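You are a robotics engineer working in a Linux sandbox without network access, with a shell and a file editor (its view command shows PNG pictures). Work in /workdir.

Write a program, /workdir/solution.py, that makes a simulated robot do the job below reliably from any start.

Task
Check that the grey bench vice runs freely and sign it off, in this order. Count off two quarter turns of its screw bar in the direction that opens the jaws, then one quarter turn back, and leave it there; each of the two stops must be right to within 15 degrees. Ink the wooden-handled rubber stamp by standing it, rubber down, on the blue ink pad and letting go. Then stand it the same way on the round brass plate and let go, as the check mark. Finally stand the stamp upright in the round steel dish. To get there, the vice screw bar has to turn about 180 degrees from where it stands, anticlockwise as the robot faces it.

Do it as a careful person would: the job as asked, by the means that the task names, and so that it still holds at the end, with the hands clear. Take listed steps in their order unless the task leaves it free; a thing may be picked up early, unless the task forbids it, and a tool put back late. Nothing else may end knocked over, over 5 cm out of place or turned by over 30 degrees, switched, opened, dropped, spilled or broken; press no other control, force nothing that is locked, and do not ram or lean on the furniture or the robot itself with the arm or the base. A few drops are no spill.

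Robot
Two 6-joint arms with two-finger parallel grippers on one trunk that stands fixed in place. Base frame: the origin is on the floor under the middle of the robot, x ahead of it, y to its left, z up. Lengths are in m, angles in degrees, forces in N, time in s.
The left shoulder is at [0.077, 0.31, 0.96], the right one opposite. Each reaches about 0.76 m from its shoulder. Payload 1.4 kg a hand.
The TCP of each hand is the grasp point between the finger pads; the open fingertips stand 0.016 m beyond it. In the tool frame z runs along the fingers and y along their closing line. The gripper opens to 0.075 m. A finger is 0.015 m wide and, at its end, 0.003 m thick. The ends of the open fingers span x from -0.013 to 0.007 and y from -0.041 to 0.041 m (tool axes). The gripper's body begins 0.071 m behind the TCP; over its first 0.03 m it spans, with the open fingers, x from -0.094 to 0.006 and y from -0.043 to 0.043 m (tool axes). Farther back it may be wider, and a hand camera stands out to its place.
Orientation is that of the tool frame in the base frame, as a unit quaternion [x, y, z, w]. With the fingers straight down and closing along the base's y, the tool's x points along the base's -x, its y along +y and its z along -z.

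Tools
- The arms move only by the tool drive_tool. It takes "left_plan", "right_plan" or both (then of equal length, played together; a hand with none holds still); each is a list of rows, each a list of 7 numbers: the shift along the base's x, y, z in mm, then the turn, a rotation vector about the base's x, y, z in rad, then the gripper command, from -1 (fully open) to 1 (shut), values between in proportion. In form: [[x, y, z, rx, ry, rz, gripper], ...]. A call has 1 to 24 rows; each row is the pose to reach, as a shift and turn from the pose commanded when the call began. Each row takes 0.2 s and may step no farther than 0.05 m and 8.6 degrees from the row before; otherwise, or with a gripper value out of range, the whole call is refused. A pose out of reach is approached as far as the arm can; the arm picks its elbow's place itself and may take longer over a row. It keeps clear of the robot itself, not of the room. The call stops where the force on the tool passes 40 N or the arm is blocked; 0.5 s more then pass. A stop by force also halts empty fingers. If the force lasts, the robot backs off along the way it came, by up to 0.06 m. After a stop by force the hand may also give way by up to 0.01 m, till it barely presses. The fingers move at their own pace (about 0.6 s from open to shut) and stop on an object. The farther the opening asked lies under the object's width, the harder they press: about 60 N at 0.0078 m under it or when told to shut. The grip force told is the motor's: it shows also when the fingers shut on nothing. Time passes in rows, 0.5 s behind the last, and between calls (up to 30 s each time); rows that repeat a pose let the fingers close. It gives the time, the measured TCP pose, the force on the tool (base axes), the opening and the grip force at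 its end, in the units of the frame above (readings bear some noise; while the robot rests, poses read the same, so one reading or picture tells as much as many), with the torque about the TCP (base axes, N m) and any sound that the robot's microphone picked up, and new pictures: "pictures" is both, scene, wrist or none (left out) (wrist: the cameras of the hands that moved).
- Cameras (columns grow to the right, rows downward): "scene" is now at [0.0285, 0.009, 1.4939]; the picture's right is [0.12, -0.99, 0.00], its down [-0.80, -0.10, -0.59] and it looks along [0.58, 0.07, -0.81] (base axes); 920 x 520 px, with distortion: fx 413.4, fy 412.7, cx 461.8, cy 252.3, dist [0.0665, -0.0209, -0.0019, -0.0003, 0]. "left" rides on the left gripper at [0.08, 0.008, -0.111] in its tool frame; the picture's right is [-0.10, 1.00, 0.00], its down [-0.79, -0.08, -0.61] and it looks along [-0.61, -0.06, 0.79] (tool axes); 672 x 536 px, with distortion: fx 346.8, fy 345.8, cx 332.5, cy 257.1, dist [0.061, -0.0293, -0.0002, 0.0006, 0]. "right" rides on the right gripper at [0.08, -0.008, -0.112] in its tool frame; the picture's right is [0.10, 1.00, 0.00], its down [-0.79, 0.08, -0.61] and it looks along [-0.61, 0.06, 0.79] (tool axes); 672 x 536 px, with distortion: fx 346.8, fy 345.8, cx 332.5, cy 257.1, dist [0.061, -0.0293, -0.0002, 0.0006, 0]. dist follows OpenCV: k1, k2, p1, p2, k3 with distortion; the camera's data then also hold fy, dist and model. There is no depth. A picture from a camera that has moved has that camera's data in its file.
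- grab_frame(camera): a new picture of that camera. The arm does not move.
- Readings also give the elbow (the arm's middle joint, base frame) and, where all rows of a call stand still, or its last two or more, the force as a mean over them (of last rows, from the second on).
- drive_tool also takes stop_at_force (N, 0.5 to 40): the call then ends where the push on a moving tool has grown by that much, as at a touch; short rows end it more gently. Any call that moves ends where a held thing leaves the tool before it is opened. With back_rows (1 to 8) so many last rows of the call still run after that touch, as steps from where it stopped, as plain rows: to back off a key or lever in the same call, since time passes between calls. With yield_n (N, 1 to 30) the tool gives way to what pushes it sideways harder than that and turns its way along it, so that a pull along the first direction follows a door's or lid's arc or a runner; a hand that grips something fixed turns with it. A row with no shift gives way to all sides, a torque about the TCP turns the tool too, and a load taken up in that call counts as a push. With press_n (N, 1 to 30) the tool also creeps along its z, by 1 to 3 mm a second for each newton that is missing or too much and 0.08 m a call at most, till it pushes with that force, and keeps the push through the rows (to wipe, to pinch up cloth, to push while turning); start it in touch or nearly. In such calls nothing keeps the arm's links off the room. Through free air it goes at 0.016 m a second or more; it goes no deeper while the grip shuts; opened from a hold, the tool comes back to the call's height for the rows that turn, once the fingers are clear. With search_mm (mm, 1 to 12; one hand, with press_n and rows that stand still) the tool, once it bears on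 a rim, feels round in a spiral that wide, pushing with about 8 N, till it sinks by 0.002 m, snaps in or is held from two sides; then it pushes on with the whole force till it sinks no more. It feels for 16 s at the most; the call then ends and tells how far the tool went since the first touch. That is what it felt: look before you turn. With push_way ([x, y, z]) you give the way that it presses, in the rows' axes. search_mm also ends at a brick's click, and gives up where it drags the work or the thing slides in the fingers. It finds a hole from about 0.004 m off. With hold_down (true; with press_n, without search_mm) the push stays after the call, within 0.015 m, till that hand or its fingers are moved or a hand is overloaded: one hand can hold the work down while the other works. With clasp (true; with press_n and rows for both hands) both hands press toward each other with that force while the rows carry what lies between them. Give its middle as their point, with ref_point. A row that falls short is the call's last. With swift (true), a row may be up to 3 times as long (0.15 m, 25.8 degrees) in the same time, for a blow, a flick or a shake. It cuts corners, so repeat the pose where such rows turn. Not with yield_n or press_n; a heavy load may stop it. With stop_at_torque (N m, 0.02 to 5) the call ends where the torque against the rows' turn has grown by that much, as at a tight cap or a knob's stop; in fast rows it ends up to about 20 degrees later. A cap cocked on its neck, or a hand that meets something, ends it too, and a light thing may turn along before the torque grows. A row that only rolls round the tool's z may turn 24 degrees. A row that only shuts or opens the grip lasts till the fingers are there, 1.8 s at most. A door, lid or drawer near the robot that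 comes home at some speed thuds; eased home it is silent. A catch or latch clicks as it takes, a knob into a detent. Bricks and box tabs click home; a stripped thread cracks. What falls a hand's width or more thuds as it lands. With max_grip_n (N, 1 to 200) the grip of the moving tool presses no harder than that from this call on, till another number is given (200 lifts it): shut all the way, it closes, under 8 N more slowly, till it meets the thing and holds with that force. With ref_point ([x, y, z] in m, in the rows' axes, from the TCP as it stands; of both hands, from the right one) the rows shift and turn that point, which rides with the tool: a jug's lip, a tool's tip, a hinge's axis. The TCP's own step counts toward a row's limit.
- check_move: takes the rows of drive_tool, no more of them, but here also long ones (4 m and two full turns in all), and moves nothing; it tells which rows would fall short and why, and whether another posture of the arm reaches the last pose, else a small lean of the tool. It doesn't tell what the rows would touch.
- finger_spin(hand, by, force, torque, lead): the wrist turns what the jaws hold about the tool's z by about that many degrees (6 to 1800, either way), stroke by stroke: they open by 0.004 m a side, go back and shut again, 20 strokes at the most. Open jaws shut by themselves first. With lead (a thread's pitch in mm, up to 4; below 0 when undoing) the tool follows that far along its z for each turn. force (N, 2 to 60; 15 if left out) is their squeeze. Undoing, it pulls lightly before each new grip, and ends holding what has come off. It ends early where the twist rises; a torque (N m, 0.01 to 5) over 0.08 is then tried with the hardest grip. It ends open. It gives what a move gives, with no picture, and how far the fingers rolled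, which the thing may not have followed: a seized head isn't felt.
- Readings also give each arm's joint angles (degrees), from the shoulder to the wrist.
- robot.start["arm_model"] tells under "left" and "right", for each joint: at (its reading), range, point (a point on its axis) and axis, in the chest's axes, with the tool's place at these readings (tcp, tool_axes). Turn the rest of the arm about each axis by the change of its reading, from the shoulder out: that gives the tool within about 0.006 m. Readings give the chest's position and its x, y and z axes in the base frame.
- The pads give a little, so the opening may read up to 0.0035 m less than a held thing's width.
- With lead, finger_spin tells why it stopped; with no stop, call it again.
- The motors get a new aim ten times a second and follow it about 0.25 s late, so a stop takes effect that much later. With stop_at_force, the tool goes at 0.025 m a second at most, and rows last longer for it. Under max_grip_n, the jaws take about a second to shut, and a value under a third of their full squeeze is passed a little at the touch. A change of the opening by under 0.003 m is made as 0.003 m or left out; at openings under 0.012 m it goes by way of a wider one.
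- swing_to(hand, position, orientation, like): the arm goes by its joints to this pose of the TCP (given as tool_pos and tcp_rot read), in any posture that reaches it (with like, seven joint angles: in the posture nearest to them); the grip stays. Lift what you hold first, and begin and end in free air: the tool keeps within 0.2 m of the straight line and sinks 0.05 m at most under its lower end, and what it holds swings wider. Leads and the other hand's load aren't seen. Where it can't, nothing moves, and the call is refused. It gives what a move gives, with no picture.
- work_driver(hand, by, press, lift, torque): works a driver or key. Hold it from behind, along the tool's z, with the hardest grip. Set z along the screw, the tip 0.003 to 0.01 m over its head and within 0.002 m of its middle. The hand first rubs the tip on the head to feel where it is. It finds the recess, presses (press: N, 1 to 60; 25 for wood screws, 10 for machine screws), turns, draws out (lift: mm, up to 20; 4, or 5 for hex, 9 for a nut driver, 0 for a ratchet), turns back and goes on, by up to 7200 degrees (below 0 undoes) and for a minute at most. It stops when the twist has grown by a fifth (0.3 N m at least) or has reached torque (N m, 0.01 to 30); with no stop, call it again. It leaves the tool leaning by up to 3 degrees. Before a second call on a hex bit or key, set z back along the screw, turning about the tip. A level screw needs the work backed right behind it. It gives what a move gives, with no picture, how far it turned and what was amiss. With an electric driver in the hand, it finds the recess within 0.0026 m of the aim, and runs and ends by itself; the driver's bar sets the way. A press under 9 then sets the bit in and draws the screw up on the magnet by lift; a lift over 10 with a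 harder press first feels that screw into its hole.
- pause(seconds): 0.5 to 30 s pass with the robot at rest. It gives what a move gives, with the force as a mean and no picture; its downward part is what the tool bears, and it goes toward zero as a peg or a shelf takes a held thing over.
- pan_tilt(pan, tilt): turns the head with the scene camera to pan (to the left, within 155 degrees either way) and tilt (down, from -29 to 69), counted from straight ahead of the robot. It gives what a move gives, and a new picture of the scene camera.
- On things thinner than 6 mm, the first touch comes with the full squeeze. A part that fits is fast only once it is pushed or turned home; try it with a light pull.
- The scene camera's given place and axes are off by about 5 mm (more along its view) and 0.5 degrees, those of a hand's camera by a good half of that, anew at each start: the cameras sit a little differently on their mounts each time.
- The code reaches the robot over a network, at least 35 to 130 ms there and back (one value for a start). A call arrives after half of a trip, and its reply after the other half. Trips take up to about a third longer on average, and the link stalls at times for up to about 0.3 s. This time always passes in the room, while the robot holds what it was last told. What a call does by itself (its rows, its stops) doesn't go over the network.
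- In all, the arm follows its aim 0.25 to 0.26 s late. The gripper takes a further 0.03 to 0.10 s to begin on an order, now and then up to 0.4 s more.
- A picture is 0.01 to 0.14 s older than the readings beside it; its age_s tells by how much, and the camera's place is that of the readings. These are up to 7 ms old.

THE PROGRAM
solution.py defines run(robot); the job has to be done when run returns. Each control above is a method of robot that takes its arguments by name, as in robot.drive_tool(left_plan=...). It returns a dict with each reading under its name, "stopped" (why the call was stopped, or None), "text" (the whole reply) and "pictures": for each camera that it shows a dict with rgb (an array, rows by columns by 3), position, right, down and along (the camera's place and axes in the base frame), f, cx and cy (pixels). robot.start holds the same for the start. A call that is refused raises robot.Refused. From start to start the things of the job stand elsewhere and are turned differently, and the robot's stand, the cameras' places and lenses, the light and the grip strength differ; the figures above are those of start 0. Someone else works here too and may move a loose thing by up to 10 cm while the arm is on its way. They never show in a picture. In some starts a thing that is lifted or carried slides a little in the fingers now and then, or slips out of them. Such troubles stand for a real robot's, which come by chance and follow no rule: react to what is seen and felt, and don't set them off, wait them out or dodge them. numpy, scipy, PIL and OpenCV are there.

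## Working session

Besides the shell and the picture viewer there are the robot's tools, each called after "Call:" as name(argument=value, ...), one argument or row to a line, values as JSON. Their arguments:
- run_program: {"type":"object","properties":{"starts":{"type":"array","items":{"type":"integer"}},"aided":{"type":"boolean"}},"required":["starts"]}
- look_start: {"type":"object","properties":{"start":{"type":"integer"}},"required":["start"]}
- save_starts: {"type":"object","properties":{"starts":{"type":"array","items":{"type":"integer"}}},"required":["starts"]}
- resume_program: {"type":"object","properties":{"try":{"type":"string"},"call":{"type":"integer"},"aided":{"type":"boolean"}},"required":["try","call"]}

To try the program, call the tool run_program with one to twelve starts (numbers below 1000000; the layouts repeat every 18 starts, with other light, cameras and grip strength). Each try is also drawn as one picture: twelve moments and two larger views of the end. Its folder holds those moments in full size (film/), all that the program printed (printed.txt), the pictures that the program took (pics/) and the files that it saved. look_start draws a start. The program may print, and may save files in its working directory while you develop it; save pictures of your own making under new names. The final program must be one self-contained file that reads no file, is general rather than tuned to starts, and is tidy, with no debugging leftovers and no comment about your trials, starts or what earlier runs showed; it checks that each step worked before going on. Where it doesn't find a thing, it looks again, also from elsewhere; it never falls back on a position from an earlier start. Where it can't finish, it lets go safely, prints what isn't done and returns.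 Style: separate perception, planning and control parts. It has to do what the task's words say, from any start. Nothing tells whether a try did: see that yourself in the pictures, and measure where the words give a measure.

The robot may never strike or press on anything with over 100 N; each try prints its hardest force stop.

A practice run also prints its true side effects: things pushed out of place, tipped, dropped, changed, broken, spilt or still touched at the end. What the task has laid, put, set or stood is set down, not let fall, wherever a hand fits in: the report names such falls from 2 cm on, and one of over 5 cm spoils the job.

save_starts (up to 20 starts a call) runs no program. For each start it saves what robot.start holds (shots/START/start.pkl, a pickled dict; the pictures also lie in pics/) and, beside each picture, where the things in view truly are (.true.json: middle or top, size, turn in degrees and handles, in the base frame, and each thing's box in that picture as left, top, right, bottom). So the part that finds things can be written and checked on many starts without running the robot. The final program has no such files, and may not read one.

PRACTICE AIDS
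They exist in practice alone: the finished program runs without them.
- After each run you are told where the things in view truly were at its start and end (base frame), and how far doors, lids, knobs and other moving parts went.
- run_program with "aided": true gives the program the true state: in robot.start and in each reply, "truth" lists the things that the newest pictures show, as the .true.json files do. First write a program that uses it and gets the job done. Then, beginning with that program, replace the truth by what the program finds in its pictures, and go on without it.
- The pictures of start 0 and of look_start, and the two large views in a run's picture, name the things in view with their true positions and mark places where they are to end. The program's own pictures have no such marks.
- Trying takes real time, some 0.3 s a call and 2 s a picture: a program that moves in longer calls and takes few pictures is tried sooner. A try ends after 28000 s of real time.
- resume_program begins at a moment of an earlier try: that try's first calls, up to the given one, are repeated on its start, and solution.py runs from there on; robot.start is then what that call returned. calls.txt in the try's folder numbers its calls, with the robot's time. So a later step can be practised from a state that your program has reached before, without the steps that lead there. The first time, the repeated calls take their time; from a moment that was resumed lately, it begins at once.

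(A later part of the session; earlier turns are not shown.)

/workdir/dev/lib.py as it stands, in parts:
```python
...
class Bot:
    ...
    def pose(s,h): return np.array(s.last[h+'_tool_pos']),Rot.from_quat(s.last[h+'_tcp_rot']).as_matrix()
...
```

View /workdir/pics/s1.png

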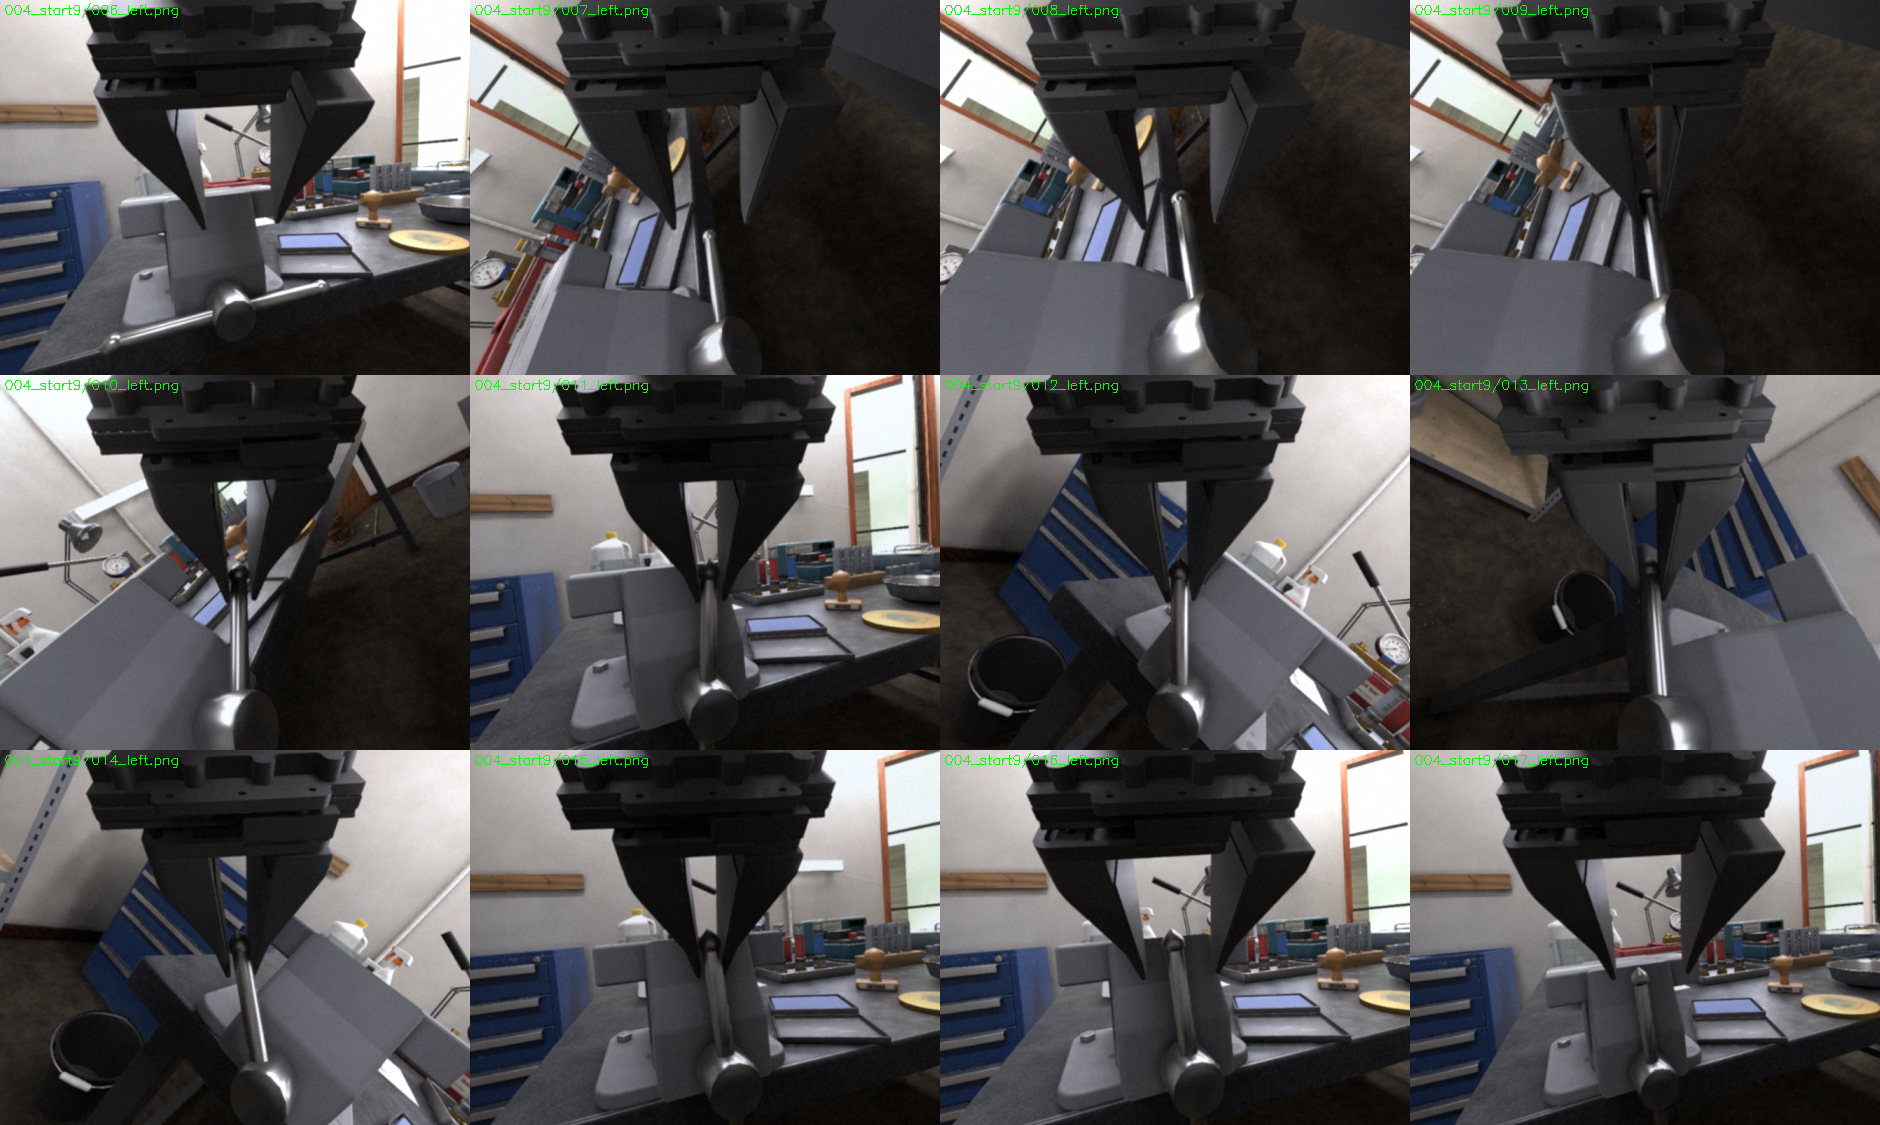

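View /workdir/pics/s2.png

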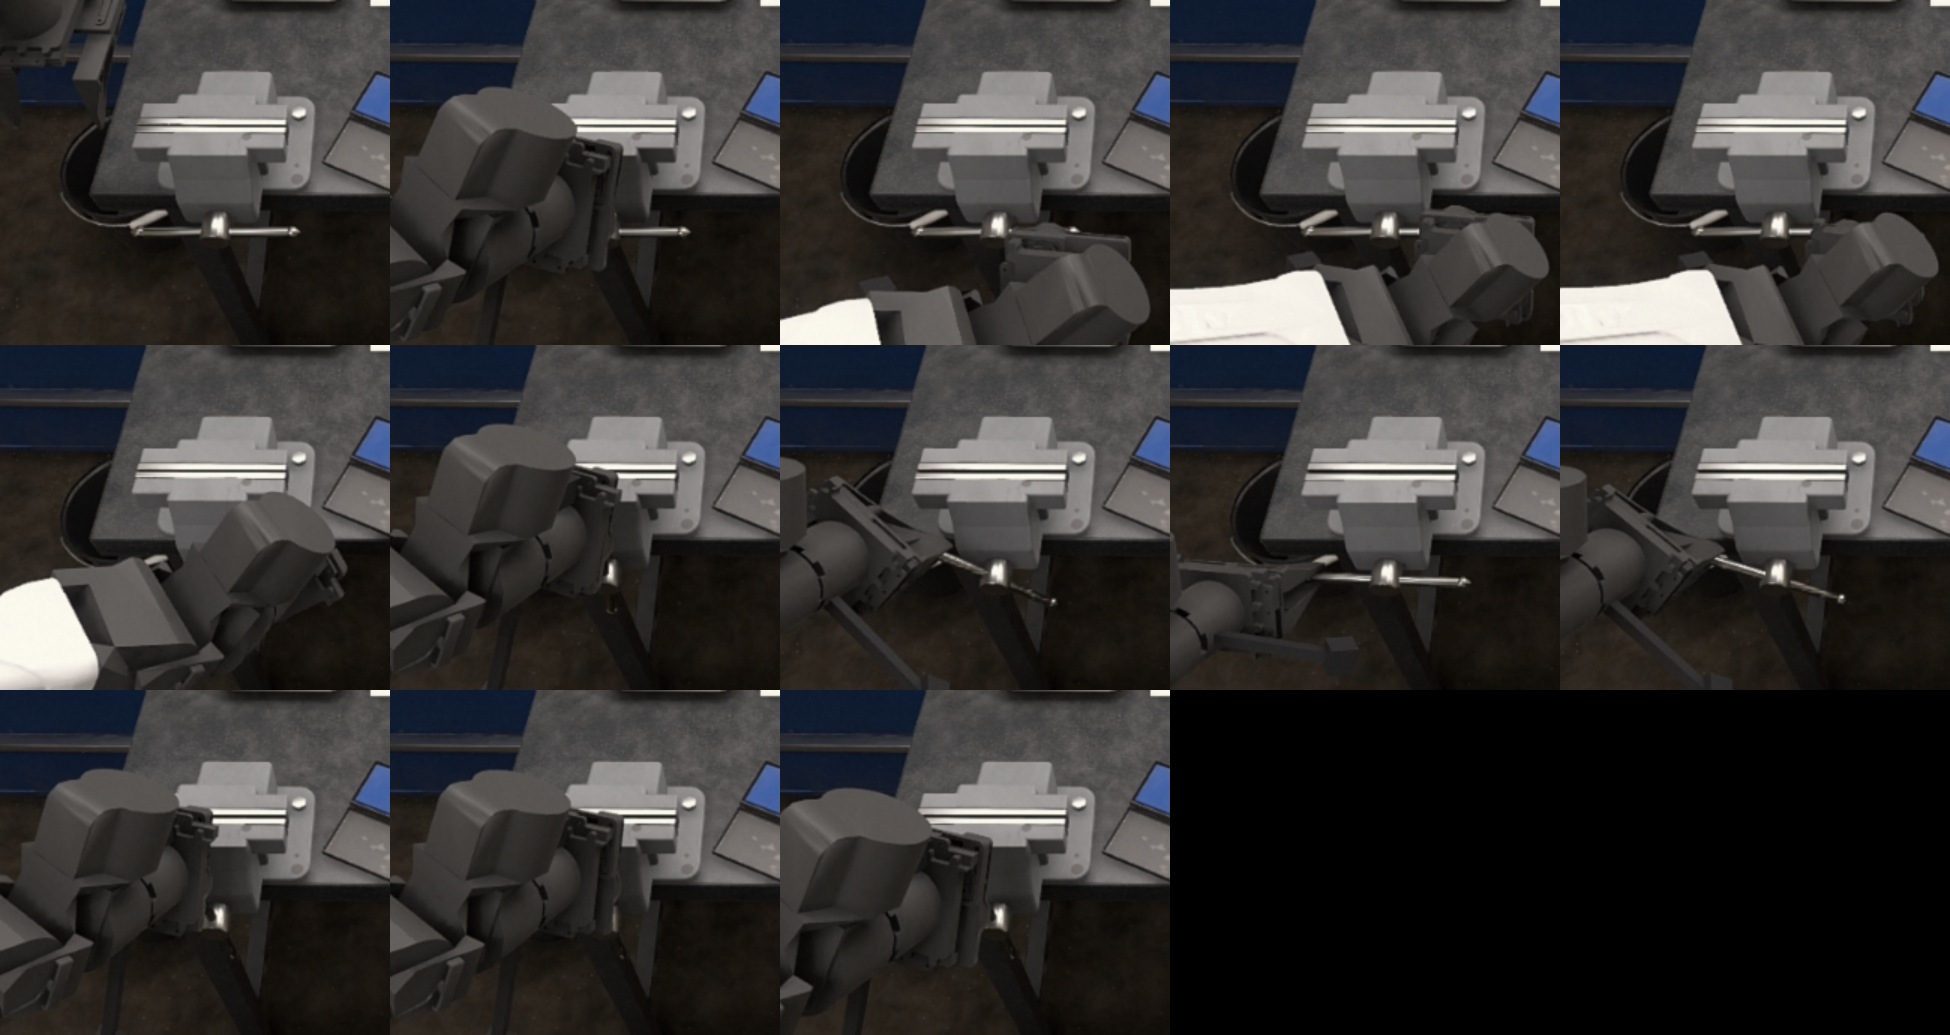

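```bash
cd /workdir; cat > dev/a_head.py <<'E'
"""Check the bench vice and sign it off with the rubber stamp.

The vice's screw bar is pinched at one end and cranked half a turn anticlockwise and a
quarter turn back. The stamp is then stood on the ink pad, on the brass plate and in the
steel dish. The head camera finds the things; the hand cameras guide every grasp and
every setting down. Lengths are in metres and angles in degrees, in the base frame.
"""
from dataclasses import dataclass, field, replace

import cv2
import numpy as np
from scipy.ndimage import map_coordinates
from scipy.spatial.transform import Rotation

# ======================================================================================
# The things of the job
# ======================================================================================

BENCH_Z = 0.85
WORK_AREA = ((0.30, 0.84), (-0.62, 0.42))        # x and y limits of the search

HUB_Z = BENCH_Z + 0.046                          # axis of the vice screw
SCREW_PITCH = 0.006
BAR_BALL = 0.076                                 # hub to the middle of an end ball
BENCH_EDGE = 0.065                               # front edge of the bench, behind the bar

STAMP_BLOCK = (0.031, 0.016, 0.003, 0.019)       # half length, half width, bottom, top
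KNOB_Z, KNOB_RADIUS = 0.062, 0.015

PAD_HALF, PAD_Z = (0.048, 0.029), BENCH_Z + 0.014
PLATE_RADIUS, PLATE_Z = 0.050, BENCH_Z + 0.009
DISH_RADIUS, DISH_RIM_Z, DISH_FLOOR_Z = 0.074, BENCH_Z + 0.042, BENCH_Z + 0.003

UP = np.array([0.0, 0.0, 1.0])


class Trouble(Exception):
    """A step did not work; the message says which."""


# ======================================================================================
# Geometry
# ======================================================================================

def unit(v):
    v = np.asarray(v, float)
    return v / np.maximum(np.linalg.norm(v, axis=-1, keepdims=True), 1e-12)


def turn(vector):
    """Rotation matrix of a rotation vector in radians."""
    return Rotation.from_rotvec(vector).as_matrix()


def turn_of(matrix):
    return Rotation.from_matrix(matrix).as_rotvec()


def about(axis, degrees):
    return turn(np.radians(degrees)[..., None] * np.asarray(axis, float))


def wrap(degrees, period=360.0):
    return (degrees + period / 2) % period - period / 2


def tool_axes(heading, tilt):
    """Fingers tilted from straight down toward a heading, their closing line level."""
    return about(UP, heading) @ about([0, -1, 0], tilt) @ np.diag([-1.0, 1.0, -1.0])


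@dataclass(frozen=True)
class Pose:
    """A place p and axes R (as columns). Either may be a stack of several."""
    p: np.ndarray
    R: np.ndarray = field(default_factory=lambda: np.eye(3))

    def __matmul__(self, other):
        return Pose(self.p + self.R @ other.p, self.R @ other.R)

    def inverse(self):
        return Pose(-self.R.T @ self.p, self.R.T)

    def carry(self, points):
        """Points of this frame, in the frame that it stands in."""
        return self.p + np.asarray(points, float) @ self.R.T

    def shifted(self, by):
        return Pose(self.p + by, self.R)

    def backed(self, distance):
        return Pose(self.p - distance * self.R[..., 2], self.R)

    def toward(self, other, share):
        return Pose(self.p + share * (other.p - self.p),
                    turn(share * turn_of(other.R @ self.R.T)) @ self.R)

    @property
    def yaw(self):
        return float(np.degrees(np.arctan2(self.R[1, 0] - self.R[0, 1], self.R[0, 0] + self.R[1, 1])))

    @property
    def lean(self):
        return float(np.degrees(np.arccos(np.clip(self.R[2, 2], -1, 1))))


def standing(x, y, z, yaw=0.0):
    return Pose(np.array([x, y, z], float), about(UP, yaw))


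@dataclass
class Layout:
    """Where the things are. Pad, plate and dish are given by the surface to stand on."""
    vice: Pose = None
    stamp: Pose = None
    pad: Pose = None
    plate: Pose = None
    dish: Pose = None
    bare: np.ndarray = None          # points of the bench with nothing near them


E
cat > dev/c_plan.py <<'E'
# ======================================================================================
# Planning
# ======================================================================================

class Kinematics:
    """Closed-form model of one arm: a swivel, three parallel hinges and a two-axis wrist."""

    def __init__(self, start, hand):
        model, joints = start["arm_model"][hand], [0, 1, 3, 4, 5, 6]
        chest = np.array(start["chest position"])
        self.at = np.array(model["at"])[joints]
        self.limits = np.array(model["range"])[joints]
        self.points = np.array(model["point"])[joints] + chest
        self.axes = unit(np.array(model["axis"])[joints])
        self.tool = Pose(np.array(model["tcp"]) + chest, np.array(model["tool_axes"]).T)
        swivel, shoulder, elbow, hinge, bend, roll = self.points
        wrist = bend + self.axes[4] * ((roll - bend) @ self.axes[4])
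        forearm = hinge - elbow
        self.mirror = np.sign(self.axes[0, 2])
        self.base = np.array([swivel[0], swivel[1], shoulder[2]])
        self.setback = np.linalg.norm((shoulder - swivel)[:2])
        self.links = [np.linalg.norm(v) for v in (elbow - shoulder, forearm, wrist - hinge)]
        self.wrist = self.tool.R.T @ (wrist - self.tool.p)
        self.kink = self.at[1] + self.at[2] - np.degrees(np.arctan2(np.hypot(*forearm[:2]), forearm[2]))

    def forward(self, angles):
        moved = Pose(np.zeros(3))
        for point, axis, change in zip(self.points, self.axes, angles - self.at):
            spin = about(axis, change)
            moved = moved @ Pose(point - spin @ point, spin)
        return moved @ self.tool

    def inverse(self, pose):
        """Joint angles, and by how far the arm is short of full stretch."""
        upper, fore, last = self.links
        wrist = pose.p + pose.R @ self.wrist - self.base
        out = unit(wrist * [1, 1, 0])
        across = np.cross(UP, out)
        side = np.sum(pose.R[..., 2] * across, -1)
        link = unit(pose.R[..., 2] - side[..., None] * across)
        hinge = wrist - last * link
        ahead, height = np.sum(hinge * out, -1) - self.setback, hinge[..., 2]
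        span = np.hypot(ahead, height)
        bend = np.arccos(np.clip((span ** 2 - upper ** 2 - fore ** 2) / (2 * upper * fore), -1, 1))
        q2 = np.degrees(np.arctan2(ahead, height) - np.arctan2(fore * np.sin(bend), upper + fore * np.cos(bend)))
        q3 = np.degrees(bend) + self.kink
        q4 = wrap(np.degrees(np.arctan2(np.sum(link * out, -1), link[..., 2])) - q2 - q3)
        pivot = np.cross(across, link)
        q1, q5, q6 = self.mirror * np.degrees([
            np.arctan2(out[..., 1], out[..., 0]), -np.arcsin(np.clip(side, -1, 1)),
            np.arctan2(-np.sum(pose.R[..., 1] * pivot, -1), np.sum(pose.R[..., 0] * pivot, -1))])
        return np.stack([q1, q2, q3, q4, 90 + q5, q6], -1), upper + fore - span

    def room(self, pose):
        """Least room to a joint's limit in degrees; 2 mm of reach count as one degree."""
        angles, slack = self.inverse(pose)
        limits = np.minimum(angles - self.limits[:, 0], self.limits[:, 1] - angles).min(-1)
        return np.minimum(limits, slack / 0.002)

    def heading_to(self, point):
        return float(np.degrees(np.arctan2(point[1] - self.base[1], point[0] - self.base[0])))

    def sweep(self, start, goal):
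        """Poses on the way from one pose to another by evenly turning joints."""
        first, last = self.inverse(start)[0], self.inverse(goal)[0]
        count = int(np.ceil(np.abs(last - first).max() / 5)) + 1
        return [self.forward(first + (last - first) * k / count) for k in range(1, count)] + [goal]


# The open hand as balls in the tool frame: x, y, z, radius.
HAND_BALLS = np.array([
    [0.000, 0.038, 0.008, 0.008], [0.000, -0.038, 0.008, 0.008],
    [-0.012, 0.046, -0.030, 0.020], [-0.012, -0.046, -0.030, 0.020],
    [-0.022, 0.052, -0.060, 0.028], [-0.022, -0.052, -0.060, 0.028],
    [-0.044, 0.000, -0.100, 0.055], [-0.044, 0.000, -0.166, 0.045],
    [0.040, 0.000, -0.120, 0.015], [0.088, 0.000, -0.121, 0.024]])

KNOB_IN_HAND = np.array([-0.003, 0.0, -0.002])
STANDOFF = 0.07                  # a grasp begins and ends this far back along the fingers
TRAVEL_Z = 1.06                  # height at which an empty hand passes over everything
TILTS = np.arange(20.0, 61.0, 5.0)
HEADINGS = np.arange(-120.0, 121.0, 5.0)
PAD_SKEW = 10.0                  # the stamp may stand this much askew on the pad


def clearance(pose, layout):
    """Least distance between the open hand and the bench or the things on it."""
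    balls = pose.p[..., None, :] + np.einsum("...ij,kj->...ki", pose.R, HAND_BALLS[:, :3])
    height = balls[..., 2]
    gaps = [height - BENCH_Z]
    for thing, inner, outer, top in ((layout.pad, 0.0, 0.125, PAD_Z + 0.002),
                                     (layout.plate, 0.0, PLATE_RADIUS, PLATE_Z),
                                     (layout.dish, DISH_RADIUS - 0.008, DISH_RADIUS, DISH_RIM_Z)):
        if thing is not None:
            radius = np.linalg.norm(balls[..., :2] - thing.p[:2], axis=-1)
            gaps.append(np.hypot(np.maximum(0, np.maximum(inner - radius, radius - outer)),
                                 np.maximum(0, height - top)))
    if layout.vice is not None:
        local = (balls - layout.vice.p) @ layout.vice.R
        for middle, half in (([0.085, 0, 0], [0.10, 0.040, 0.085]), ([0.075, 0, 0], [0.03, 0.078, 0.076])):
            gaps.append(np.linalg.norm(np.maximum(np.abs(local - middle) - half, 0), axis=-1))
    return (np.min(gaps, 0) - HAND_BALLS[:, 3]).min(-1)


def park_pose(arm):
    heading = -50.0 * arm.mirror
    place = arm.base * [1, 1, 0] + about(UP, heading) @ [0.30, 0, TRAVEL_Z]
    return Pose(place, tool_axes(heading, 30.0))


def overhead(pose):
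    """The pose at travelling height from which the hand comes down to a given one."""
    lifted = pose.backed(STANDOFF + 0.02)
    rise = np.maximum(TRAVEL_Z - lifted.p[..., 2], 0)
    return Pose(lifted.p + rise[..., None] * UP, turn(-0.2 * pose.R[..., 1]) @ pose.R)


def knob_grasp(foot, axes):
    """Tool pose that takes the knob of a stamp standing on a given point."""
    return Pose(foot + KNOB_Z * UP - axes @ KNOB_IN_HAND, axes)


def grasp_costs(arm, foot, layout):
    """Cost of holding a standing stamp at each tilt and heading; infinite where it can't be."""
    tilt, heading = np.meshgrid(TILTS, HEADINGS, indexing="ij")
    axes = tool_axes(heading.ravel(), tilt.ravel()).reshape(tilt.shape + (3, 3))
    grasp = knob_grasp(foot, axes)
    flat = Pose(grasp.p.reshape(-1, 3), axes.reshape(-1, 3, 3))
    poses = [flat, flat.shifted(0.055 * UP), flat.backed(STANDOFF), overhead(flat)]
    room = np.min([arm.room(pose) for pose in poses], 0).reshape(tilt.shape)
    clear = np.min([clearance(pose, layout) for pose in poses], 0).reshape(tilt.shape)
    aside = np.abs(heading - arm.heading_to(foot))
    cost = (0.15 * np.maximum(0, 18 - room) + 100 * np.maximum(0, 0.03 - clear)
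            + 0.01 * np.abs(tilt - 35) + (aside / 60) ** 2)
    return np.where((room > 6) & (clear > 0.010) & (aside < 80), cost, np.inf)


@dataclass
class Transfer:
    """One carry of the stamp: the hand, the tool's axes at the grasp, and where to."""
    hand: str
    axes: np.ndarray
    goal: Pose
    final: bool


def transfer_costs(start, end):
    """For two sets of grasp costs: the cheapest carry for each change of the stamp's yaw.

    Changes go in steps of HEADINGS, modulo the half turn that leaves the stamp the same.
    Gives the costs and the (hand, tilt, first heading, last heading) that they belong to.
    """
    steps = int(round(180 / (HEADINGS[1] - HEADINGS[0])))
    first, last = np.meshgrid(np.arange(len(HEADINGS)), np.arange(len(HEADINGS)), indexing="ij")
    change = (last - first) % steps
    costs, ways = np.full(steps, np.inf), [None] * steps
    for hand in start:
        both = start[hand][:, :, None] + end[hand][:, None, :]
        best, tilt = both.min(0) + np.abs(HEADINGS[last] - HEADINGS[first]) / 200, both.argmin(0)
        for i, j in zip(*np.nonzero(np.isfinite(best))):
            if best[i, j] < costs[change[i, j]]:
                costs[change[i, j]] = best[i, j]
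                ways[change[i, j]] = (hand, TILTS[tilt[i, j]], HEADINGS[i], HEADINGS[j])
    return costs, ways


def plan_transfer(arms, layout, target, aligned):
    """The next carry that brings the stamp to a target (in line with it, if aligned).

    Where no single grasp serves at both ends, the stamp goes by way of a bare spot of the
    bench, at which it is taken anew, once or twice, by either hand.
    """
    stamp, step, regrasp = layout.stamp, HEADINGS[1] - HEADINGS[0], 6.0

    def costs_at(foot):
        return {hand: grasp_costs(arm, foot, layout) for hand, arm in arms.items()}

    def transfer(way, foot, final):
        hand, tilt, first, last = way
        return Transfer(hand, tool_axes(first, tilt), standing(*foot, stamp.yaw + last - first), final)

    def chained(carry, onward):
        """Cost to the end from each yaw, by one carry and what follows it."""
        return np.array([np.min(carry + np.roll(onward, -k)) for k in range(len(carry))])

    here, there = costs_at(stamp.p), costs_at(target.p)
    direct, ways = transfer_costs(here, there)
    skew = np.abs(wrap(stamp.yaw + step * np.arange(len(direct)) - target.yaw, 180)) * aligned
    ending = np.where(skew <= PAD_SKEW, (skew / 6) ** 2, np.inf)
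    best = np.argmin(direct + ending)
    least, choice = (direct + ending)[best], None
    if np.isfinite(least):
        choice = transfer(ways[best], target.p, True)
    if least < regrasp:
        return choice
    for spot in layout.bare:
        between = costs_at(spot)
        first, ways = transfer_costs(here, between)
        onward = chained(transfer_costs(between, there)[0], ending)
        onward = np.minimum(onward, regrasp + chained(transfer_costs(between, between)[0], onward))
        total = first + regrasp + onward
        if total.min() < least:
            least, choice = total.min(), transfer(ways[np.argmin(total)], spot, False)
    return choice


def bar_grasp(vice, angle, fingers, end):
    """Tool pose that pinches one end (0 or 1) of the screw bar when it stands at an angle."""
    slope = np.radians(angle - 180.0 * end)
    outward = vice.R @ [0, -np.cos(slope), np.sin(slope)]
    closing = unit(np.cross(outward, fingers))
    hub = vice.carry([-SCREW_PITCH * angle / 360, 0, 0])
    return Pose(hub + (BAR_BALL - 0.008) * outward + 0.002 * fingers,
                np.column_stack([np.cross(closing, fingers), closing, fingers]))


def plan_crank(arm, vice):
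    """Direction of the fingers, as square to the bar's plane as the joints allow all round."""
    best, choice = -np.inf, None
    for tilt in (40.0, 44.0, 48.0, 52.0):
        for heading in vice.yaw + np.arange(-25.0, 26.0, 5.0):
            fingers = tool_axes(heading, tilt)[:, 2]
            poses = [bar_grasp(vice, angle, fingers, 0) for angle in np.arange(0, 191, 10.0)]
            room = min(min(arm.room(pose), arm.room(pose.backed(0.04))) for pose in poses)
            merit = min(room, 10) + 0.3 * tilt - 0.1 * abs(heading - vice.yaw)
            if room > 3 and merit > best:
                best, choice = merit, fingers
    return choice


E
cat > dev/t5.py <<'E'
import pickle,json,time
exec(open('dev/a_head.py').read()+open('dev/c_plan.py').read())
np.set_printoptions(precision=3,suppress=True,linewidth=160)
def true_layout(things):
    g=lambda n,k='centre':next((t for t in things if t['name']==n and k in t),None)
    L=Layout()
    t=g('vice screw bar'); 
    if t: L.vice=Pose(np.array(t['pivot'])-[0.018,0,0])
    t=g('rubber stamp'); 
    if t: L.stamp=standing(*t['centre'][:2],t['foot_top_z'][0],t['yaw'])
    t=g('ink pad','top'); 
    if t: L.pad=standing(*t['top'],t['yaw'])
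    t=g('brass blanking plate'); 
    if t: L.plate=standing(*t['centre'][:2],PLATE_Z)
    t=g('steel parts dish'); 
    if t: L.dish=standing(*t['centre'][:2],DISH_FLOOR_Z)
    return L
def fake_bare(L):
    P=[]
    for x in np.arange(L.vice.p[0]+0.115,L.vice.p[0]+0.3,0.025):
        for y in np.arange(-0.3,L.vice.p[1]-0.14,0.025):
            p=np.array([x,y,BENCH_Z]); d=lambda t:np.linalg.norm((p-t.p)[:2])
            l=np.abs((p-L.pad.p)@L.pad.R-[0,0.036,0])[:2]-[0.055,0.072]
            if d(L.plate)>0.095 and d(L.dish)>0.125 and np.linalg.norm(np.maximum(l,0))>0.045: P.append(p)
    return np.array(P)
if __name__=='__main__':
  for s in range(18):
    d=pickle.load(open(f'shots/{s}/start.pkl','rb')); arms={h:Kinematics(d,h) for h in('left','right')}
    L=true_layout(json.load(open(f'shots/{s}/pics/000_scene.true.json'))['things']); L.bare=fake_bare(L)
    t0=time.time(); f=plan_crank(arms['left'],L.vice); out=f'{s}: bare {len(L.bare)} crank tilt {np.degrees(np.arccos(-f[2])):.0f} az {np.degrees(np.arctan2(f[1],f[0])):.0f}'
    for name in('pad','plate','dish'):
        for k in range(4):
            T=plan_transfer(arms,L,getattr(L,name),name=='pad')
            if T is None: out+=f' | {name} NONE'; break
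            z=T.axes[:,2]; az=np.degrees(np.arctan2(z[1],z[0]))
            out+=f' | {name if T.final else T.goal.p[:2]} {T.hand[0]} t{np.degrees(np.arccos(-z[2])):.0f} az {az:.0f}>{az+wrap(T.goal.yaw-L.stamp.yaw):.0f}'
            L.stamp=T.goal
            if T.final: break
    print(out,f'{time.time()-t0:.1f}s')
E
python3 dev/t5.py
```

```text
0: bare 27 crank tilt 52 az 0 | pad r t55 az -15>60 | plate r t50 az 25>25 | dish r t35 az 5>5 0.5s
1: bare 21 crank tilt 40 az 0 | pad r t45 az 10>35 | plate r t45 az 25>25 | dish r t35 az 10>-0 0.4s
2: bare 23 crank tilt 48 az 0 | [ 0.588 -0.125] r t50 az 25>-15 | pad r t45 az 45>25 | plate r t45 az 30>30 | dish r t35 az 15>10 1.1s
3: bare 22 crank tilt 40 az 0 | pad r t40 az 0>70 | plate r t35 az 55>30 | dish r t35 az 10>-0 0.6s
4: bare 41 crank tilt 48 az 0 | pad r t50 az 30>15 | plate r t40 az 25>25 | dish r t40 az 10>0 0.5s
5: bare 48 crank tilt 52 az 0 | [0.538 0.1  ] r t60 az 15>35 | pad l t55 az -20>-20 | plate l t55 az -20>-25 | dish r t45 az 20>10 1.6s
6: bare 33 crank tilt 48 az 0 | pad r t55 az 15>45 | plate r t40 az 25>25 | dish r t45 az 10>-0 0.5s
7: bare 21 crank tilt 40 az 0 | pad r t50 az 45>-15 | plate r t35 az 30>30 | dish r t35 az 10>5 0.6s
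8: bare 40 crank tilt 40 az 0 | pad r t40 az -10>55 | plate r t35 az 25>25 | dish r t35 az 10>-5 0.5s
9: bare 35 crank tilt 40 az 0 | pad r t35 az 10>35 | plate r t35 az 25>25 | dish r t35 az 5>0 0.5s
10: bare 22 crank tilt 40 az 0 | pad r t50 az 30>40 | plate r t40 az 45>35 | dish r t35 az 15>10 0.5s
11: bare 40 crank tilt 40 az 0 | pad r t45 az 15>40 | plate r t45 az 30>30 | dish r t35 az 15>0 0.5s
12: bare 22 crank tilt 40 az 0 | [ 0.438 -0.05 ] r t45 az -10>75 | pad l t45 az -50>-5 | plate l t50 az 0>-40 | dish r t35 az 10>5 1.1s
13: bare 12 crank tilt 40 az 0 | pad r t45 az 25>35 | plate r t35 az 30>30 | dish r t35 az 15>10 0.5s
14: bare 22 crank tilt 52 az 0 | [0.488 0.025] r t55 az 10>65 | pad l t55 az -45>-5 | plate l t55 az -10>-30 | dish r t35 az 20>15 1.1s
15: bare 14 crank tilt 40 az 0 | pad r t50 az 15>40 | plate r t45 az 25>25 | dish r t35 az 10>5 0.5s
16: bare 23 crank tilt 40 az 0 | pad r t40 az 15>45 | plate r t35 az 30>30 | dish r t35 az 15>15 0.5s
17: bare 37 crank tilt 40 az 0 | pad r t55 az 60>-10 | plate r t35 az 30>30 | dish r t35 az 10>5 0.5s
```

```bash
cd /workdir; cat > dev/d_arm.py <<'E'
# ======================================================================================
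# Control
# ======================================================================================

FULL_GAP = 0.075


class Arm:
    """One arm. Keeps track of the commanded pose, which drive_tool's rows start from."""

    def __init__(self, robot, hand):
        self.robot, self.hand = robot, hand
        self.model = Kinematics(robot.start, hand)
        self.reply = robot.start
        self.aim = self.pose
        self.opening = FULL_GAP

    @property
    def pose(self):
        return Pose(np.array(self.reply[self.hand + "_tool_pos"]),
                    Rotation.from_quat(self.reply[self.hand + "_tcp_rot"]).as_matrix())

    @property
    def gap(self):
        return self.reply[self.hand + "_finger_gap"]

    def follow(self, poses, step=0.04, opening=None, hold=0, **options):
        """Go through the poses in straight lines. True if nothing cut the move short."""
        if opening is not None:
            self.opening = opening
        way = [self.aim]
        for pose in poses:
            begin = way[-1]
            count = int(np.ceil(max(np.linalg.norm(pose.p - begin.p) / step,
                                    np.linalg.norm(turn_of(pose.R @ begin.R.T)) / (3.3 * step), 1e-6)))
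            way += [begin.toward(pose, k / count) for k in range(1, count + 1)]
        way = way[1:] + way[-1:] * hold
        for first in range(0, len(way), 24):
            part = way[first:first + 24]
            rows = [[*(1000 * (pose.p - self.aim.p)).tolist(), *turn_of(pose.R @ self.aim.R.T).tolist(),
                     1 - 2 * self.opening / FULL_GAP] for pose in part]
            self.reply = self.robot.drive_tool(**{self.hand + "_plan": rows}, **options)
            if self.reply["stopped"] or "out of reach" in self.reply["text"]:
                self.aim = self.pose
                return False
            self.aim = part[-1]
        return True

    def settle(self, goal, within=0.0015, tries=4):
        """Take up the sag and the friction of the joints till the readings are at the goal."""
        for _ in range(tries):
            error = goal.p - self.pose.p
            if np.linalg.norm(error) < within or np.linalg.norm(self.aim.p + error - goal.p) > 0.02:
                break
            if not self.follow([self.aim.shifted(error)], step=0.01):
                break
        return np.linalg.norm(goal.p - self.pose.p)

    def set_fingers(self, opening, **options):
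        return self.follow([self.aim], opening=opening, hold=3, **options)


E
cat > dev/rec.py <<'E'
import pickle
np.set_printoptions(precision=4,suppress=True,linewidth=170)
class Recorder:
    def __init__(s,robot): s._r=robot; s.start=robot.start; s.Refused=robot.Refused; s.log=[('start','start',robot.start)]; s.tag=''; s.truth=robot.start.get('truth')
    def __getattr__(s,n):
        f=getattr(s._r,n)
        def call(**k):
            rep=f(**k); s.log.append((n,s.tag,rep))
            if rep.get('truth'): s.truth=rep['truth']
            if rep['stopped']: print('STOP',s.tag,rep['stopped'])
            for l in rep['text'].split('\n'):
                if 'reach' in l or 'sound' in l or 'heard' in l: print('NOTE',s.tag,l)
            return rep
        return call
    def save(s):
        out=[]
        for n,t,r in s.log:
            r=dict(r); r['pictures']={c:{**{k:v for k,v in p.items() if k!='rgb'},'png':cv2.imencode('.png',p['rgb'])[1]} for c,p in (r.get('pictures') or {}).items()}
            out.append((n,t,r))
        pickle.dump(out,open('log.pkl','wb'))
def true_layout(things,L=None):
    g=lambda n,k='centre':next((t for t in things if t['name']==n and k in t),None)
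    L=replace(L) if L else Layout()
    t=g('vice screw bar')
    if t and L.vice is None: L.vice=Pose(np.array(t['handles'][0]))
    t=g('rubber stamp')
    if t: L.stamp=standing(*t['centre'][:2],t['foot_top_z'][0],t['yaw'])
    t=g('ink pad','top')
    if t: L.pad=standing(*t['top'],t['yaw'])
    t=g('brass blanking plate')
    if t: L.plate=standing(*t['centre'][:2],PLATE_Z)
    t=g('steel parts dish')
    if t: L.dish=standing(*t['centre'][:2],DISH_FLOOR_Z)
    return L
def tr(things,n):
    t=next((t for t in things if t['name']==n),None)
    return t and {k:v for k,v in t.items() if k in('centre','yaw','tilt','foot_top_z','now')}
E
cat > dev/e4.py <<'E'
def fake_bare(L):
    P=[]
    for x in np.arange(L.vice.p[0]+0.115,L.vice.p[0]+0.3,0.025):
        for y in np.arange(-0.3,L.vice.p[1]-0.14,0.025):
            p=np.array([x,y,BENCH_Z]); d=lambda t:np.linalg.norm((p-t.p)[:2])
            if d(L.plate)>0.095 and d(L.dish)>0.125 and d(L.pad)>0.11: P.append(p)
    return np.array(P)
def run(robot):
    r=Recorder(robot)
    try: job(r)
    finally: r.save()
def job(r):
    A={h:Arm(r,h) for h in('left','right')}; M={h:a.model for h,a in A.items()}
    def pic(tag,cam,what='rubber stamp'):
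        r.tag=tag; rep=r.grab_frame(camera=cam); print(tag,cam,'t',rep.get('time_s'),tr(rep['truth'],what)); return rep
    def go(a,pose): a.follow(a.model.sweep(a.aim,pose))
    for a in A.values():
        a.follow([a.aim.shifted(0.10*UP)]); go(a,park_pose(a.model))
    r.tag='survey'; r.pan_tilt(pan=0,tilt=56); L=true_layout(r.truth)
    a=A['left']; f=plan_crank(a.model,L.vice); at=lambda th:bar_grasp(L.vice,th,f,0)
    view=Pose(L.vice.p+[-0.035,0,0.075],tool_axes(0.5*a.model.heading_to(L.vice.p),45))
    high=Pose(L.vice.p*[1,1,0]+[-0.04,0,TRAVEL_Z],tool_axes(0.5*a.model.heading_to(L.vice.p),35))
    go(a,high); a.follow([view],opening=0.04); pic('viceview','left','vice screw bar')
    a.follow([at(0).backed(0.04)]); pic('vicepre','left','vice screw bar')
    a.follow([at(0)],step=0.015); a.settle(at(0)); a.set_fingers(0,max_grip_n=20); print('gap',a.gap)
    for a0,a1 in((0,90),(90,165),(165,183),(183,135),(135,88)):
        a.follow([at(t) for t in np.linspace(a0,a1,int(abs(a1-a0)/5)+1)[1:]]); p=a.pose.p-L.vice.p
        print('hand',np.degrees(np.arctan2(p[2],-p[1]))%360,np.hypot(p[1],p[2]),p[0],a.gap)
        if a1>90: pic('bar%d'%a1,'scene','vice screw bar')
    a.set_fingers(0.04,max_grip_n=200); a.follow([at(90).backed(0.04)],step=0.015)
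    a.follow([view.shifted([-0.02,0,0.01])]); pic('viceend','left','vice screw bar'); a.follow([high],opening=FULL_GAP); go(a,park_pose(a.model))
    for name in('pad','plate','dish'):
        for k in range(4):
            pic('survey','scene'); L=true_layout(r.truth,L); L.bare=fake_bare(L)
            T=plan_transfer(M,L,getattr(L,name),name=='pad'); a=A[T.hand]
            g=knob_grasp(L.stamp.p,T.axes); go(a,overhead(g)); a.follow([g.backed(STANDOFF)]); rep=pic('pre',T.hand)
            L2=true_layout(rep['truth'],L)
            if np.linalg.norm(L2.stamp.p-L.stamp.p)>0.005:
                print('MOVED',L.stamp.p,L2.stamp.p); a.follow([overhead(g)]); go(a,park_pose(a.model)); continue
            a.follow([g],step=0.02); print('settle',a.settle(g)); pic('around',T.hand)
            a.set_fingers(0); print('gap',a.gap,a.reply[T.hand+'_grip_force'])
            e=knob_grasp(T.goal.p,about(UP,T.goal.yaw-L.stamp.yaw)@T.axes)
            z=(DISH_RIM_Z if name=='dish' else PAD_Z)+0.025
            a.follow([g.shifted((z-L.stamp.p[2])*UP)],step=0.02); pic('lifted',T.hand)
            a.follow([e.shifted((z-T.goal.p[2])*UP)],step=0.025); rep=pic('hover_'+name*T.final,T.hand); print('gap',a.gap)
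            L2=true_layout(rep['truth'],L)
            for n in('pad','plate','dish'):
                if np.linalg.norm(getattr(L2,n).p-getattr(L,n).p)>0.005: print('MOVED',n,getattr(L2,n).p-getattr(L,n).p)
            a.follow([e.shifted(0.012*UP)],step=0.015); print('settle',a.settle(e.shifted(0.012*UP))); pic('low_'+name*T.final,T.hand)
            for k in range(4):
                a.follow([a.aim.shifted(-(0.010 if k==0 else 0.004)*UP)],step=0.005); print('  down',a.pose.p-e.p,a.aim.p-e.p,a.reply[T.hand+'_contact_force'])
            pic('down_'+name*T.final,T.hand)
            a.set_fingers(FULL_GAP); print('  opened',a.pose.p-e.p); a.follow([e.backed(STANDOFF)],step=0.02); pic('after_'+name*T.final,T.hand)
            a.follow([overhead(e)]); go(a,park_pose(a.model))
            if T.final: break
    pic('survey','scene')
E
cat dev/a_head.py dev/c_plan.py dev/d_arm.py dev/rec.py dev/e4.py > solution.py
```

```text
(no output)
```

Call:
run_program(
  starts=[0,5],
  aided=true,
)

```text
start 0: the program ran to its end; ended at 133 s after 110 calls; force stops 0; side effects: none; picture: runs/005_start0/film.png
truly, at the start (base frame, m): vice screw bar middle [0.375, 0.26, 0.896], turned to 0.0 degrees (shut 0.0, open 200.0); rubber stamp middle [0.65, -0.152, 0.889], turned 17.0 degrees; ink pad top [0.553, 0.05, 0.864], turned -89.0 degrees; brass blanking plate middle [0.532, -0.162, 0.854], turned -84.0 degrees; steel parts dish middle [0.573, -0.347, 0.871], turned 150.0 degrees; vice jaw middle [0.45, 0.26, 0.92], slid to 0.0 (shut 0.0, open 0.08); pipe stub middle [0.765, -0.29, 0.913], turned -90.0 degrees; pipe stub middle [0.765, -0.33, 0.913], turned -105.0 degrees; pipe stand middle [0.765, -0.35, 0.867], turned -90.0 degrees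; pipe stub middle [0.765, -0.37, 0.913], turned -120.0 degrees; pipe stub middle [0.765, -0.41, 0.913], turned -135.0 degrees; ink pad middle [0.589, 0.051, 0.858], turned -89.0 degrees; stop end middle [0.763, -0.503, 0.873], turned -90.0 degrees; blue test piece middle [0.8, -0.16, 0.921], turned -50.0 degrees; stop end middle [0.766, -0.541, 0.873], turned -50.0 degrees
truly, at the end (base frame, m): vice screw bar middle [0.373, 0.26, 0.896], turned to 89.3 degrees (shut 0.0, open 200.0); rubber stamp middle [0.583, -0.346, 0.903], turned 76.0 degrees; ink pad top [0.553, 0.05, 0.864], turned -89.0 degrees; brass blanking plate middle [0.532, -0.162, 0.854], turned -84.0 degrees; steel parts dish middle [0.573, -0.347, 0.871], turned 150.0 degrees; vice jaw middle [0.448, 0.26, 0.92], slid to 0.0015 (shut 0.0, open 0.08)
truly, parts that move: vice screw bar turns from 0 (shut) to 200 (open) degrees: 0 at the start, 0 to 180.5 on the way, 89.3 at the end; vice jaw slides from 0 (shut) to 80 (open) mm: 0 at the start, 0 to 3 on the way, 1.5 at the end; kitchen scale tare button slides from 0 (shut) to 2 (open) mm: -0 at the start, -0 to -0 on the way, -0 at the end; crimper power switch turns from 0 (shut) to 60 (open) degrees: 0 at the start, 0 to 0 on the way, 0 at the end
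2]}
settle 0.0012208143048010242
around right t None {'centre': [0.559, 0.052, 0.903], 'yaw': 91.0, 'tilt': 0, 'foot_top_z': [0.864, 0.942]}
gap 0.0291 60.3
lifted right t None {'centre': [0.557, 0.05, 0.919], 'yaw': 91.0, 'tilt': 2, 'foot_top_z': [0.88, 0.959]}
hover_plate right t None {'centre': [0.532, -0.16, 0.924], 'yaw': 81.0, 'tilt': 2, 'foot_top_z': [0.884, 0.963]}
gap 0.0291
settle 0.0010168342593329998
low_plate right t None {'centre': [0.53, -0.16, 0.913], 'yaw': 81.0, 'tilt': 1, 'foot_top_z': [0.873, 0.952]}
  down [-0.0011 -0.0004  0.0042] [-0.0009 -0.0008  0.0007] [-3.2, 0.8, 1.6]
  down [-0.0009 -0.0001  0.0001] [-0.0009 -0.0008 -0.0033] [0.3, 0.3, 1.6]
  down [-0.0013 -0.0001 -0.0031] [-0.0009 -0.0008 -0.0073] [0.8, 1.6, 1.5]
  down [ 0.0009  0.0001 -0.0037] [-0.0009 -0.0008 -0.0113] [-3.5, -0.7, 2.3]
down_plate right t None {'centre': [0.532, -0.161, 0.898], 'yaw': 81.0, 'tilt': 0, 'foot_top_z': [0.859, 0.937]}
  opened [ 0.0003 -0.     -0.007 ]
after_plate right t None {'centre': [0.532, -0.16, 0.898], 'yaw': 81.0, 'tilt': 0, 'foot_top_z': [0.859, 0.937]}
survey scene t None {'centre': [0.532, -0.16, 0.898], 'yaw': 81.0, 'tilt': 0, 'foot_top_z': [0.859, 0.937]}
pre right t None {'centre': [0.532, -0.16, 0.898], 'yaw': 81.0, 'tilt': 0, 'foot_top_z': [0.859, 0.937]}
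settle 0.0009681327780386867
around right t None {'centre': [0.532, -0.16, 0.898], 'yaw': 81.0, 'tilt': 0, 'foot_top_z': [0.859, 0.937]}
gap 0.0296 59.8
lifted right t None {'centre': [0.528, -0.161, 0.941], 'yaw': 81.0, 'tilt': 2, 'foot_top_z': [0.902, 0.981]}
hover_dish right t None {'centre': [0.571, -0.344, 0.955], 'yaw': 76.0, 'tilt': 1, 'foot_top_z': [0.916, 0.995]}
gap 0.0296
settle 0.0006839725807537059
low_dish right t None {'centre': [0.571, -0.344, 0.903], 'yaw': 76.0, 'tilt': 1, 'foot_top_z': [0.864, 0.943]}
  down [ 0.0046 -0.0005  0.0108] [-0.0007 -0.0013 -0.0027] [3.7, -0.1, 5.4]
  down [ 0.0069 -0.001   0.0106] [-0.0007 -0.0013 -0.0067] [4.8, -0.5, 7.2]
  down [ 0.0075 -0.0012  0.0104] [-0.0007 -0.0013 -0.0107] [6.5, 0.6, 7.6]
  down [ 0.0101 -0.0014  0.0102] [-0.0007 -0.0013 -0.0147] [2.9, 0.4, 7.2]
down_dish right t None {'centre': [0.582, -0.346, 0.903], 'yaw': 76.0, 'tilt': 1, 'foot_top_z': [0.864, 0.942]}
  opened [ 0.0001 -0.0007 -0.0124]
after_dish right t None {'centre': [0.583, -0.346, 0.903], 'yaw': 76.0, 'tilt': 0, 'foot_top_z': [0.864, 0.942]}
survey scene t None {'centre': [0.583, -0.346, 0.903], 'yaw': 76.0, 'tilt': 0, 'foot_top_z': [0.864, 0.942]}

start 5: the program ran to its end; ended at 168 s after 140 calls; force stops 0; side effects: none; picture: runs/005_start5/film.png
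truly, at the start (base frame, m): vice screw bar middle [0.425, 0.31, 0.896], turned to 0.0 degrees (shut 0.0, open 200.0); rubber stamp middle [0.699, -0.118, 0.889], turned 160.0 degrees; ink pad top [0.662, 0.1, 0.864], turned -2.0 degrees; brass blanking plate middle [0.575, -0.025, 0.854], turned 81.0 degrees; steel parts dish middle [0.544, -0.272, 0.871], turned -90.0 degrees; vice jaw middle [0.5, 0.31, 0.92], slid to 0.0 (shut 0.0, open 0.08); pipe stand middle [0.815, -0.3, 0.867], turned -90.0 degrees; pipe stub middle [0.815, -0.32, 0.913], turned -120.0 degrees; pipe stub middle [0.815, -0.28, 0.913], turned -105.0 degrees; pipe stub middle [0.815, -0.36, 0.913], turned -135.0 degrees; pipe stub middle [0.815, -0.24, 0.913], turned -90.0 degrees; stop end middle [0.813, -0.453, 0.873], turned -90.0 degrees
truly, at the end (base frame, m): vice screw bar middle [0.423, 0.31, 0.896], turned to 93.3 degrees (shut 0.0, open 200.0); rubber stamp middle [0.554, -0.27, 0.903], turned 165.0 degrees; ink pad top [0.662, 0.1, 0.864], turned -2.0 degrees; brass blanking plate middle [0.575, -0.025, 0.854], turned 81.0 degrees; steel parts dish middle [0.544, -0.272, 0.871], turned -90.0 degrees; vice jaw middle [0.498, 0.31, 0.92], slid to 0.0016 (shut 0.0, open 0.08)
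truly, parts that move: vice screw bar turns from 0 (shut) to 200 (open) degrees: 0 at the start, 0 to 175.9 on the way, 93.3 at the end; vice jaw slides from 0 (shut) to 80 (open) mm: 0 at the start, 0 to 2.9 on the way, 1.6 at the end; kitchen scale tare button slides from 0 (shut) to 2 (open) mm: -0 at the start, -0 to -0 on the way, -0 at the end
ettle 0.0010874228044207134
around left t None {'centre': [0.667, 0.096, 0.903], 'yaw': 180.0, 'tilt': 0, 'foot_top_z': [0.864, 0.942]}
gap 0.0296 51.1
lifted left t None {'centre': [0.664, 0.097, 0.915], 'yaw': -180.0, 'tilt': 2, 'foot_top_z': [0.875, 0.955]}
hover_plate left t None {'centre': [0.572, -0.025, 0.914], 'yaw': 175.0, 'tilt': 2, 'foot_top_z': [0.874, 0.955]}
gap 0.0296
settle 0.0008766226983564262
low_plate left t None {'centre': [0.574, -0.026, 0.91], 'yaw': 175.0, 'tilt': 1, 'foot_top_z': [0.87, 0.95]}
  down [ 0.001  -0.0001  0.0118] [ 0.0028 -0.0003  0.0091] [2.9, -1.0, 2.7]
  down [ 0.0017 -0.0012  0.0105] [ 0.0028 -0.0003  0.0051] [-0.1, 0.4, 1.3]
  down [ 0.0015 -0.0008  0.0048] [ 0.0028 -0.0003  0.0011] [-1.4, 2.0, 1.0]
  down [ 0.0008 -0.0008  0.0015] [ 0.0028 -0.0003 -0.0029] [0.8, -0.5, 2.3]
down_plate left t None {'centre': [0.575, -0.027, 0.899], 'yaw': 175.0, 'tilt': 0, 'foot_top_z': [0.86, 0.938]}
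  opened [ 0.0029 -0.0015  0.003 ]
after_plate left t None {'centre': [0.575, -0.027, 0.898], 'yaw': 174.0, 'tilt': 0, 'foot_top_z': [0.859, 0.937]}
survey scene t None {'centre': [0.575, -0.027, 0.898], 'yaw': 174.0, 'tilt': 0, 'foot_top_z': [0.859, 0.937]}
pre right t None {'centre': [0.575, -0.027, 0.898], 'yaw': 174.0, 'tilt': 0, 'foot_top_z': [0.859, 0.937]}
settle 0.0010986156766196878
around right t None {'centre': [0.575, -0.027, 0.898], 'yaw': 174.0, 'tilt': 0, 'foot_top_z': [0.859, 0.937]}
gap 0.0285 50.8
lifted right t None {'centre': [0.567, -0.018, 0.935], 'yaw': 174.0, 'tilt': 3, 'foot_top_z': [0.894, 0.975]}
hover_dish right t None {'centre': [0.538, -0.269, 0.948], 'yaw': 164.0, 'tilt': 2, 'foot_top_z': [0.908, 0.988]}
gap 0.0285
settle 0.0010706437713074203
low_dish right t None {'centre': [0.539, -0.269, 0.904], 'yaw': 164.0, 'tilt': 2, 'foot_top_z': [0.864, 0.944]}
  down [0.0048 0.0002 0.0111] [ 0.0019 -0.0012 -0.0001] [-1.3, -0.4, 3.3]
  down [0.0072 0.0004 0.0106] [ 0.0019 -0.0012 -0.0041] [-0.5, 0.1, 4.0]
  down [0.0091 0.0006 0.0108] [ 0.0019 -0.0012 -0.0081] [-0.6, 1.1, 4.1]
  down [0.0114 0.0007 0.0103] [ 0.0019 -0.0012 -0.0121] [-1.0, 0.3, 4.6]
down_dish right t None {'centre': [0.553, -0.269, 0.905], 'yaw': 164.0, 'tilt': 4, 'foot_top_z': [0.864, 0.946]}
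  opened [ 0.0046 -0.0004 -0.0063]
after_dish right t None {'centre': [0.554, -0.27, 0.903], 'yaw': 165.0, 'tilt': 0, 'foot_top_z': [0.864, 0.942]}
survey scene t None {'centre': [0.554, -0.27, 0.903], 'yaw': 165.0, 'tilt': 0, 'foot_top_z': [0.864, 0.942]}
```

```bash
cd /workdir; ls runs
```

```text
002_start0
003_start0
004_start9
005_start0
005_start5
```

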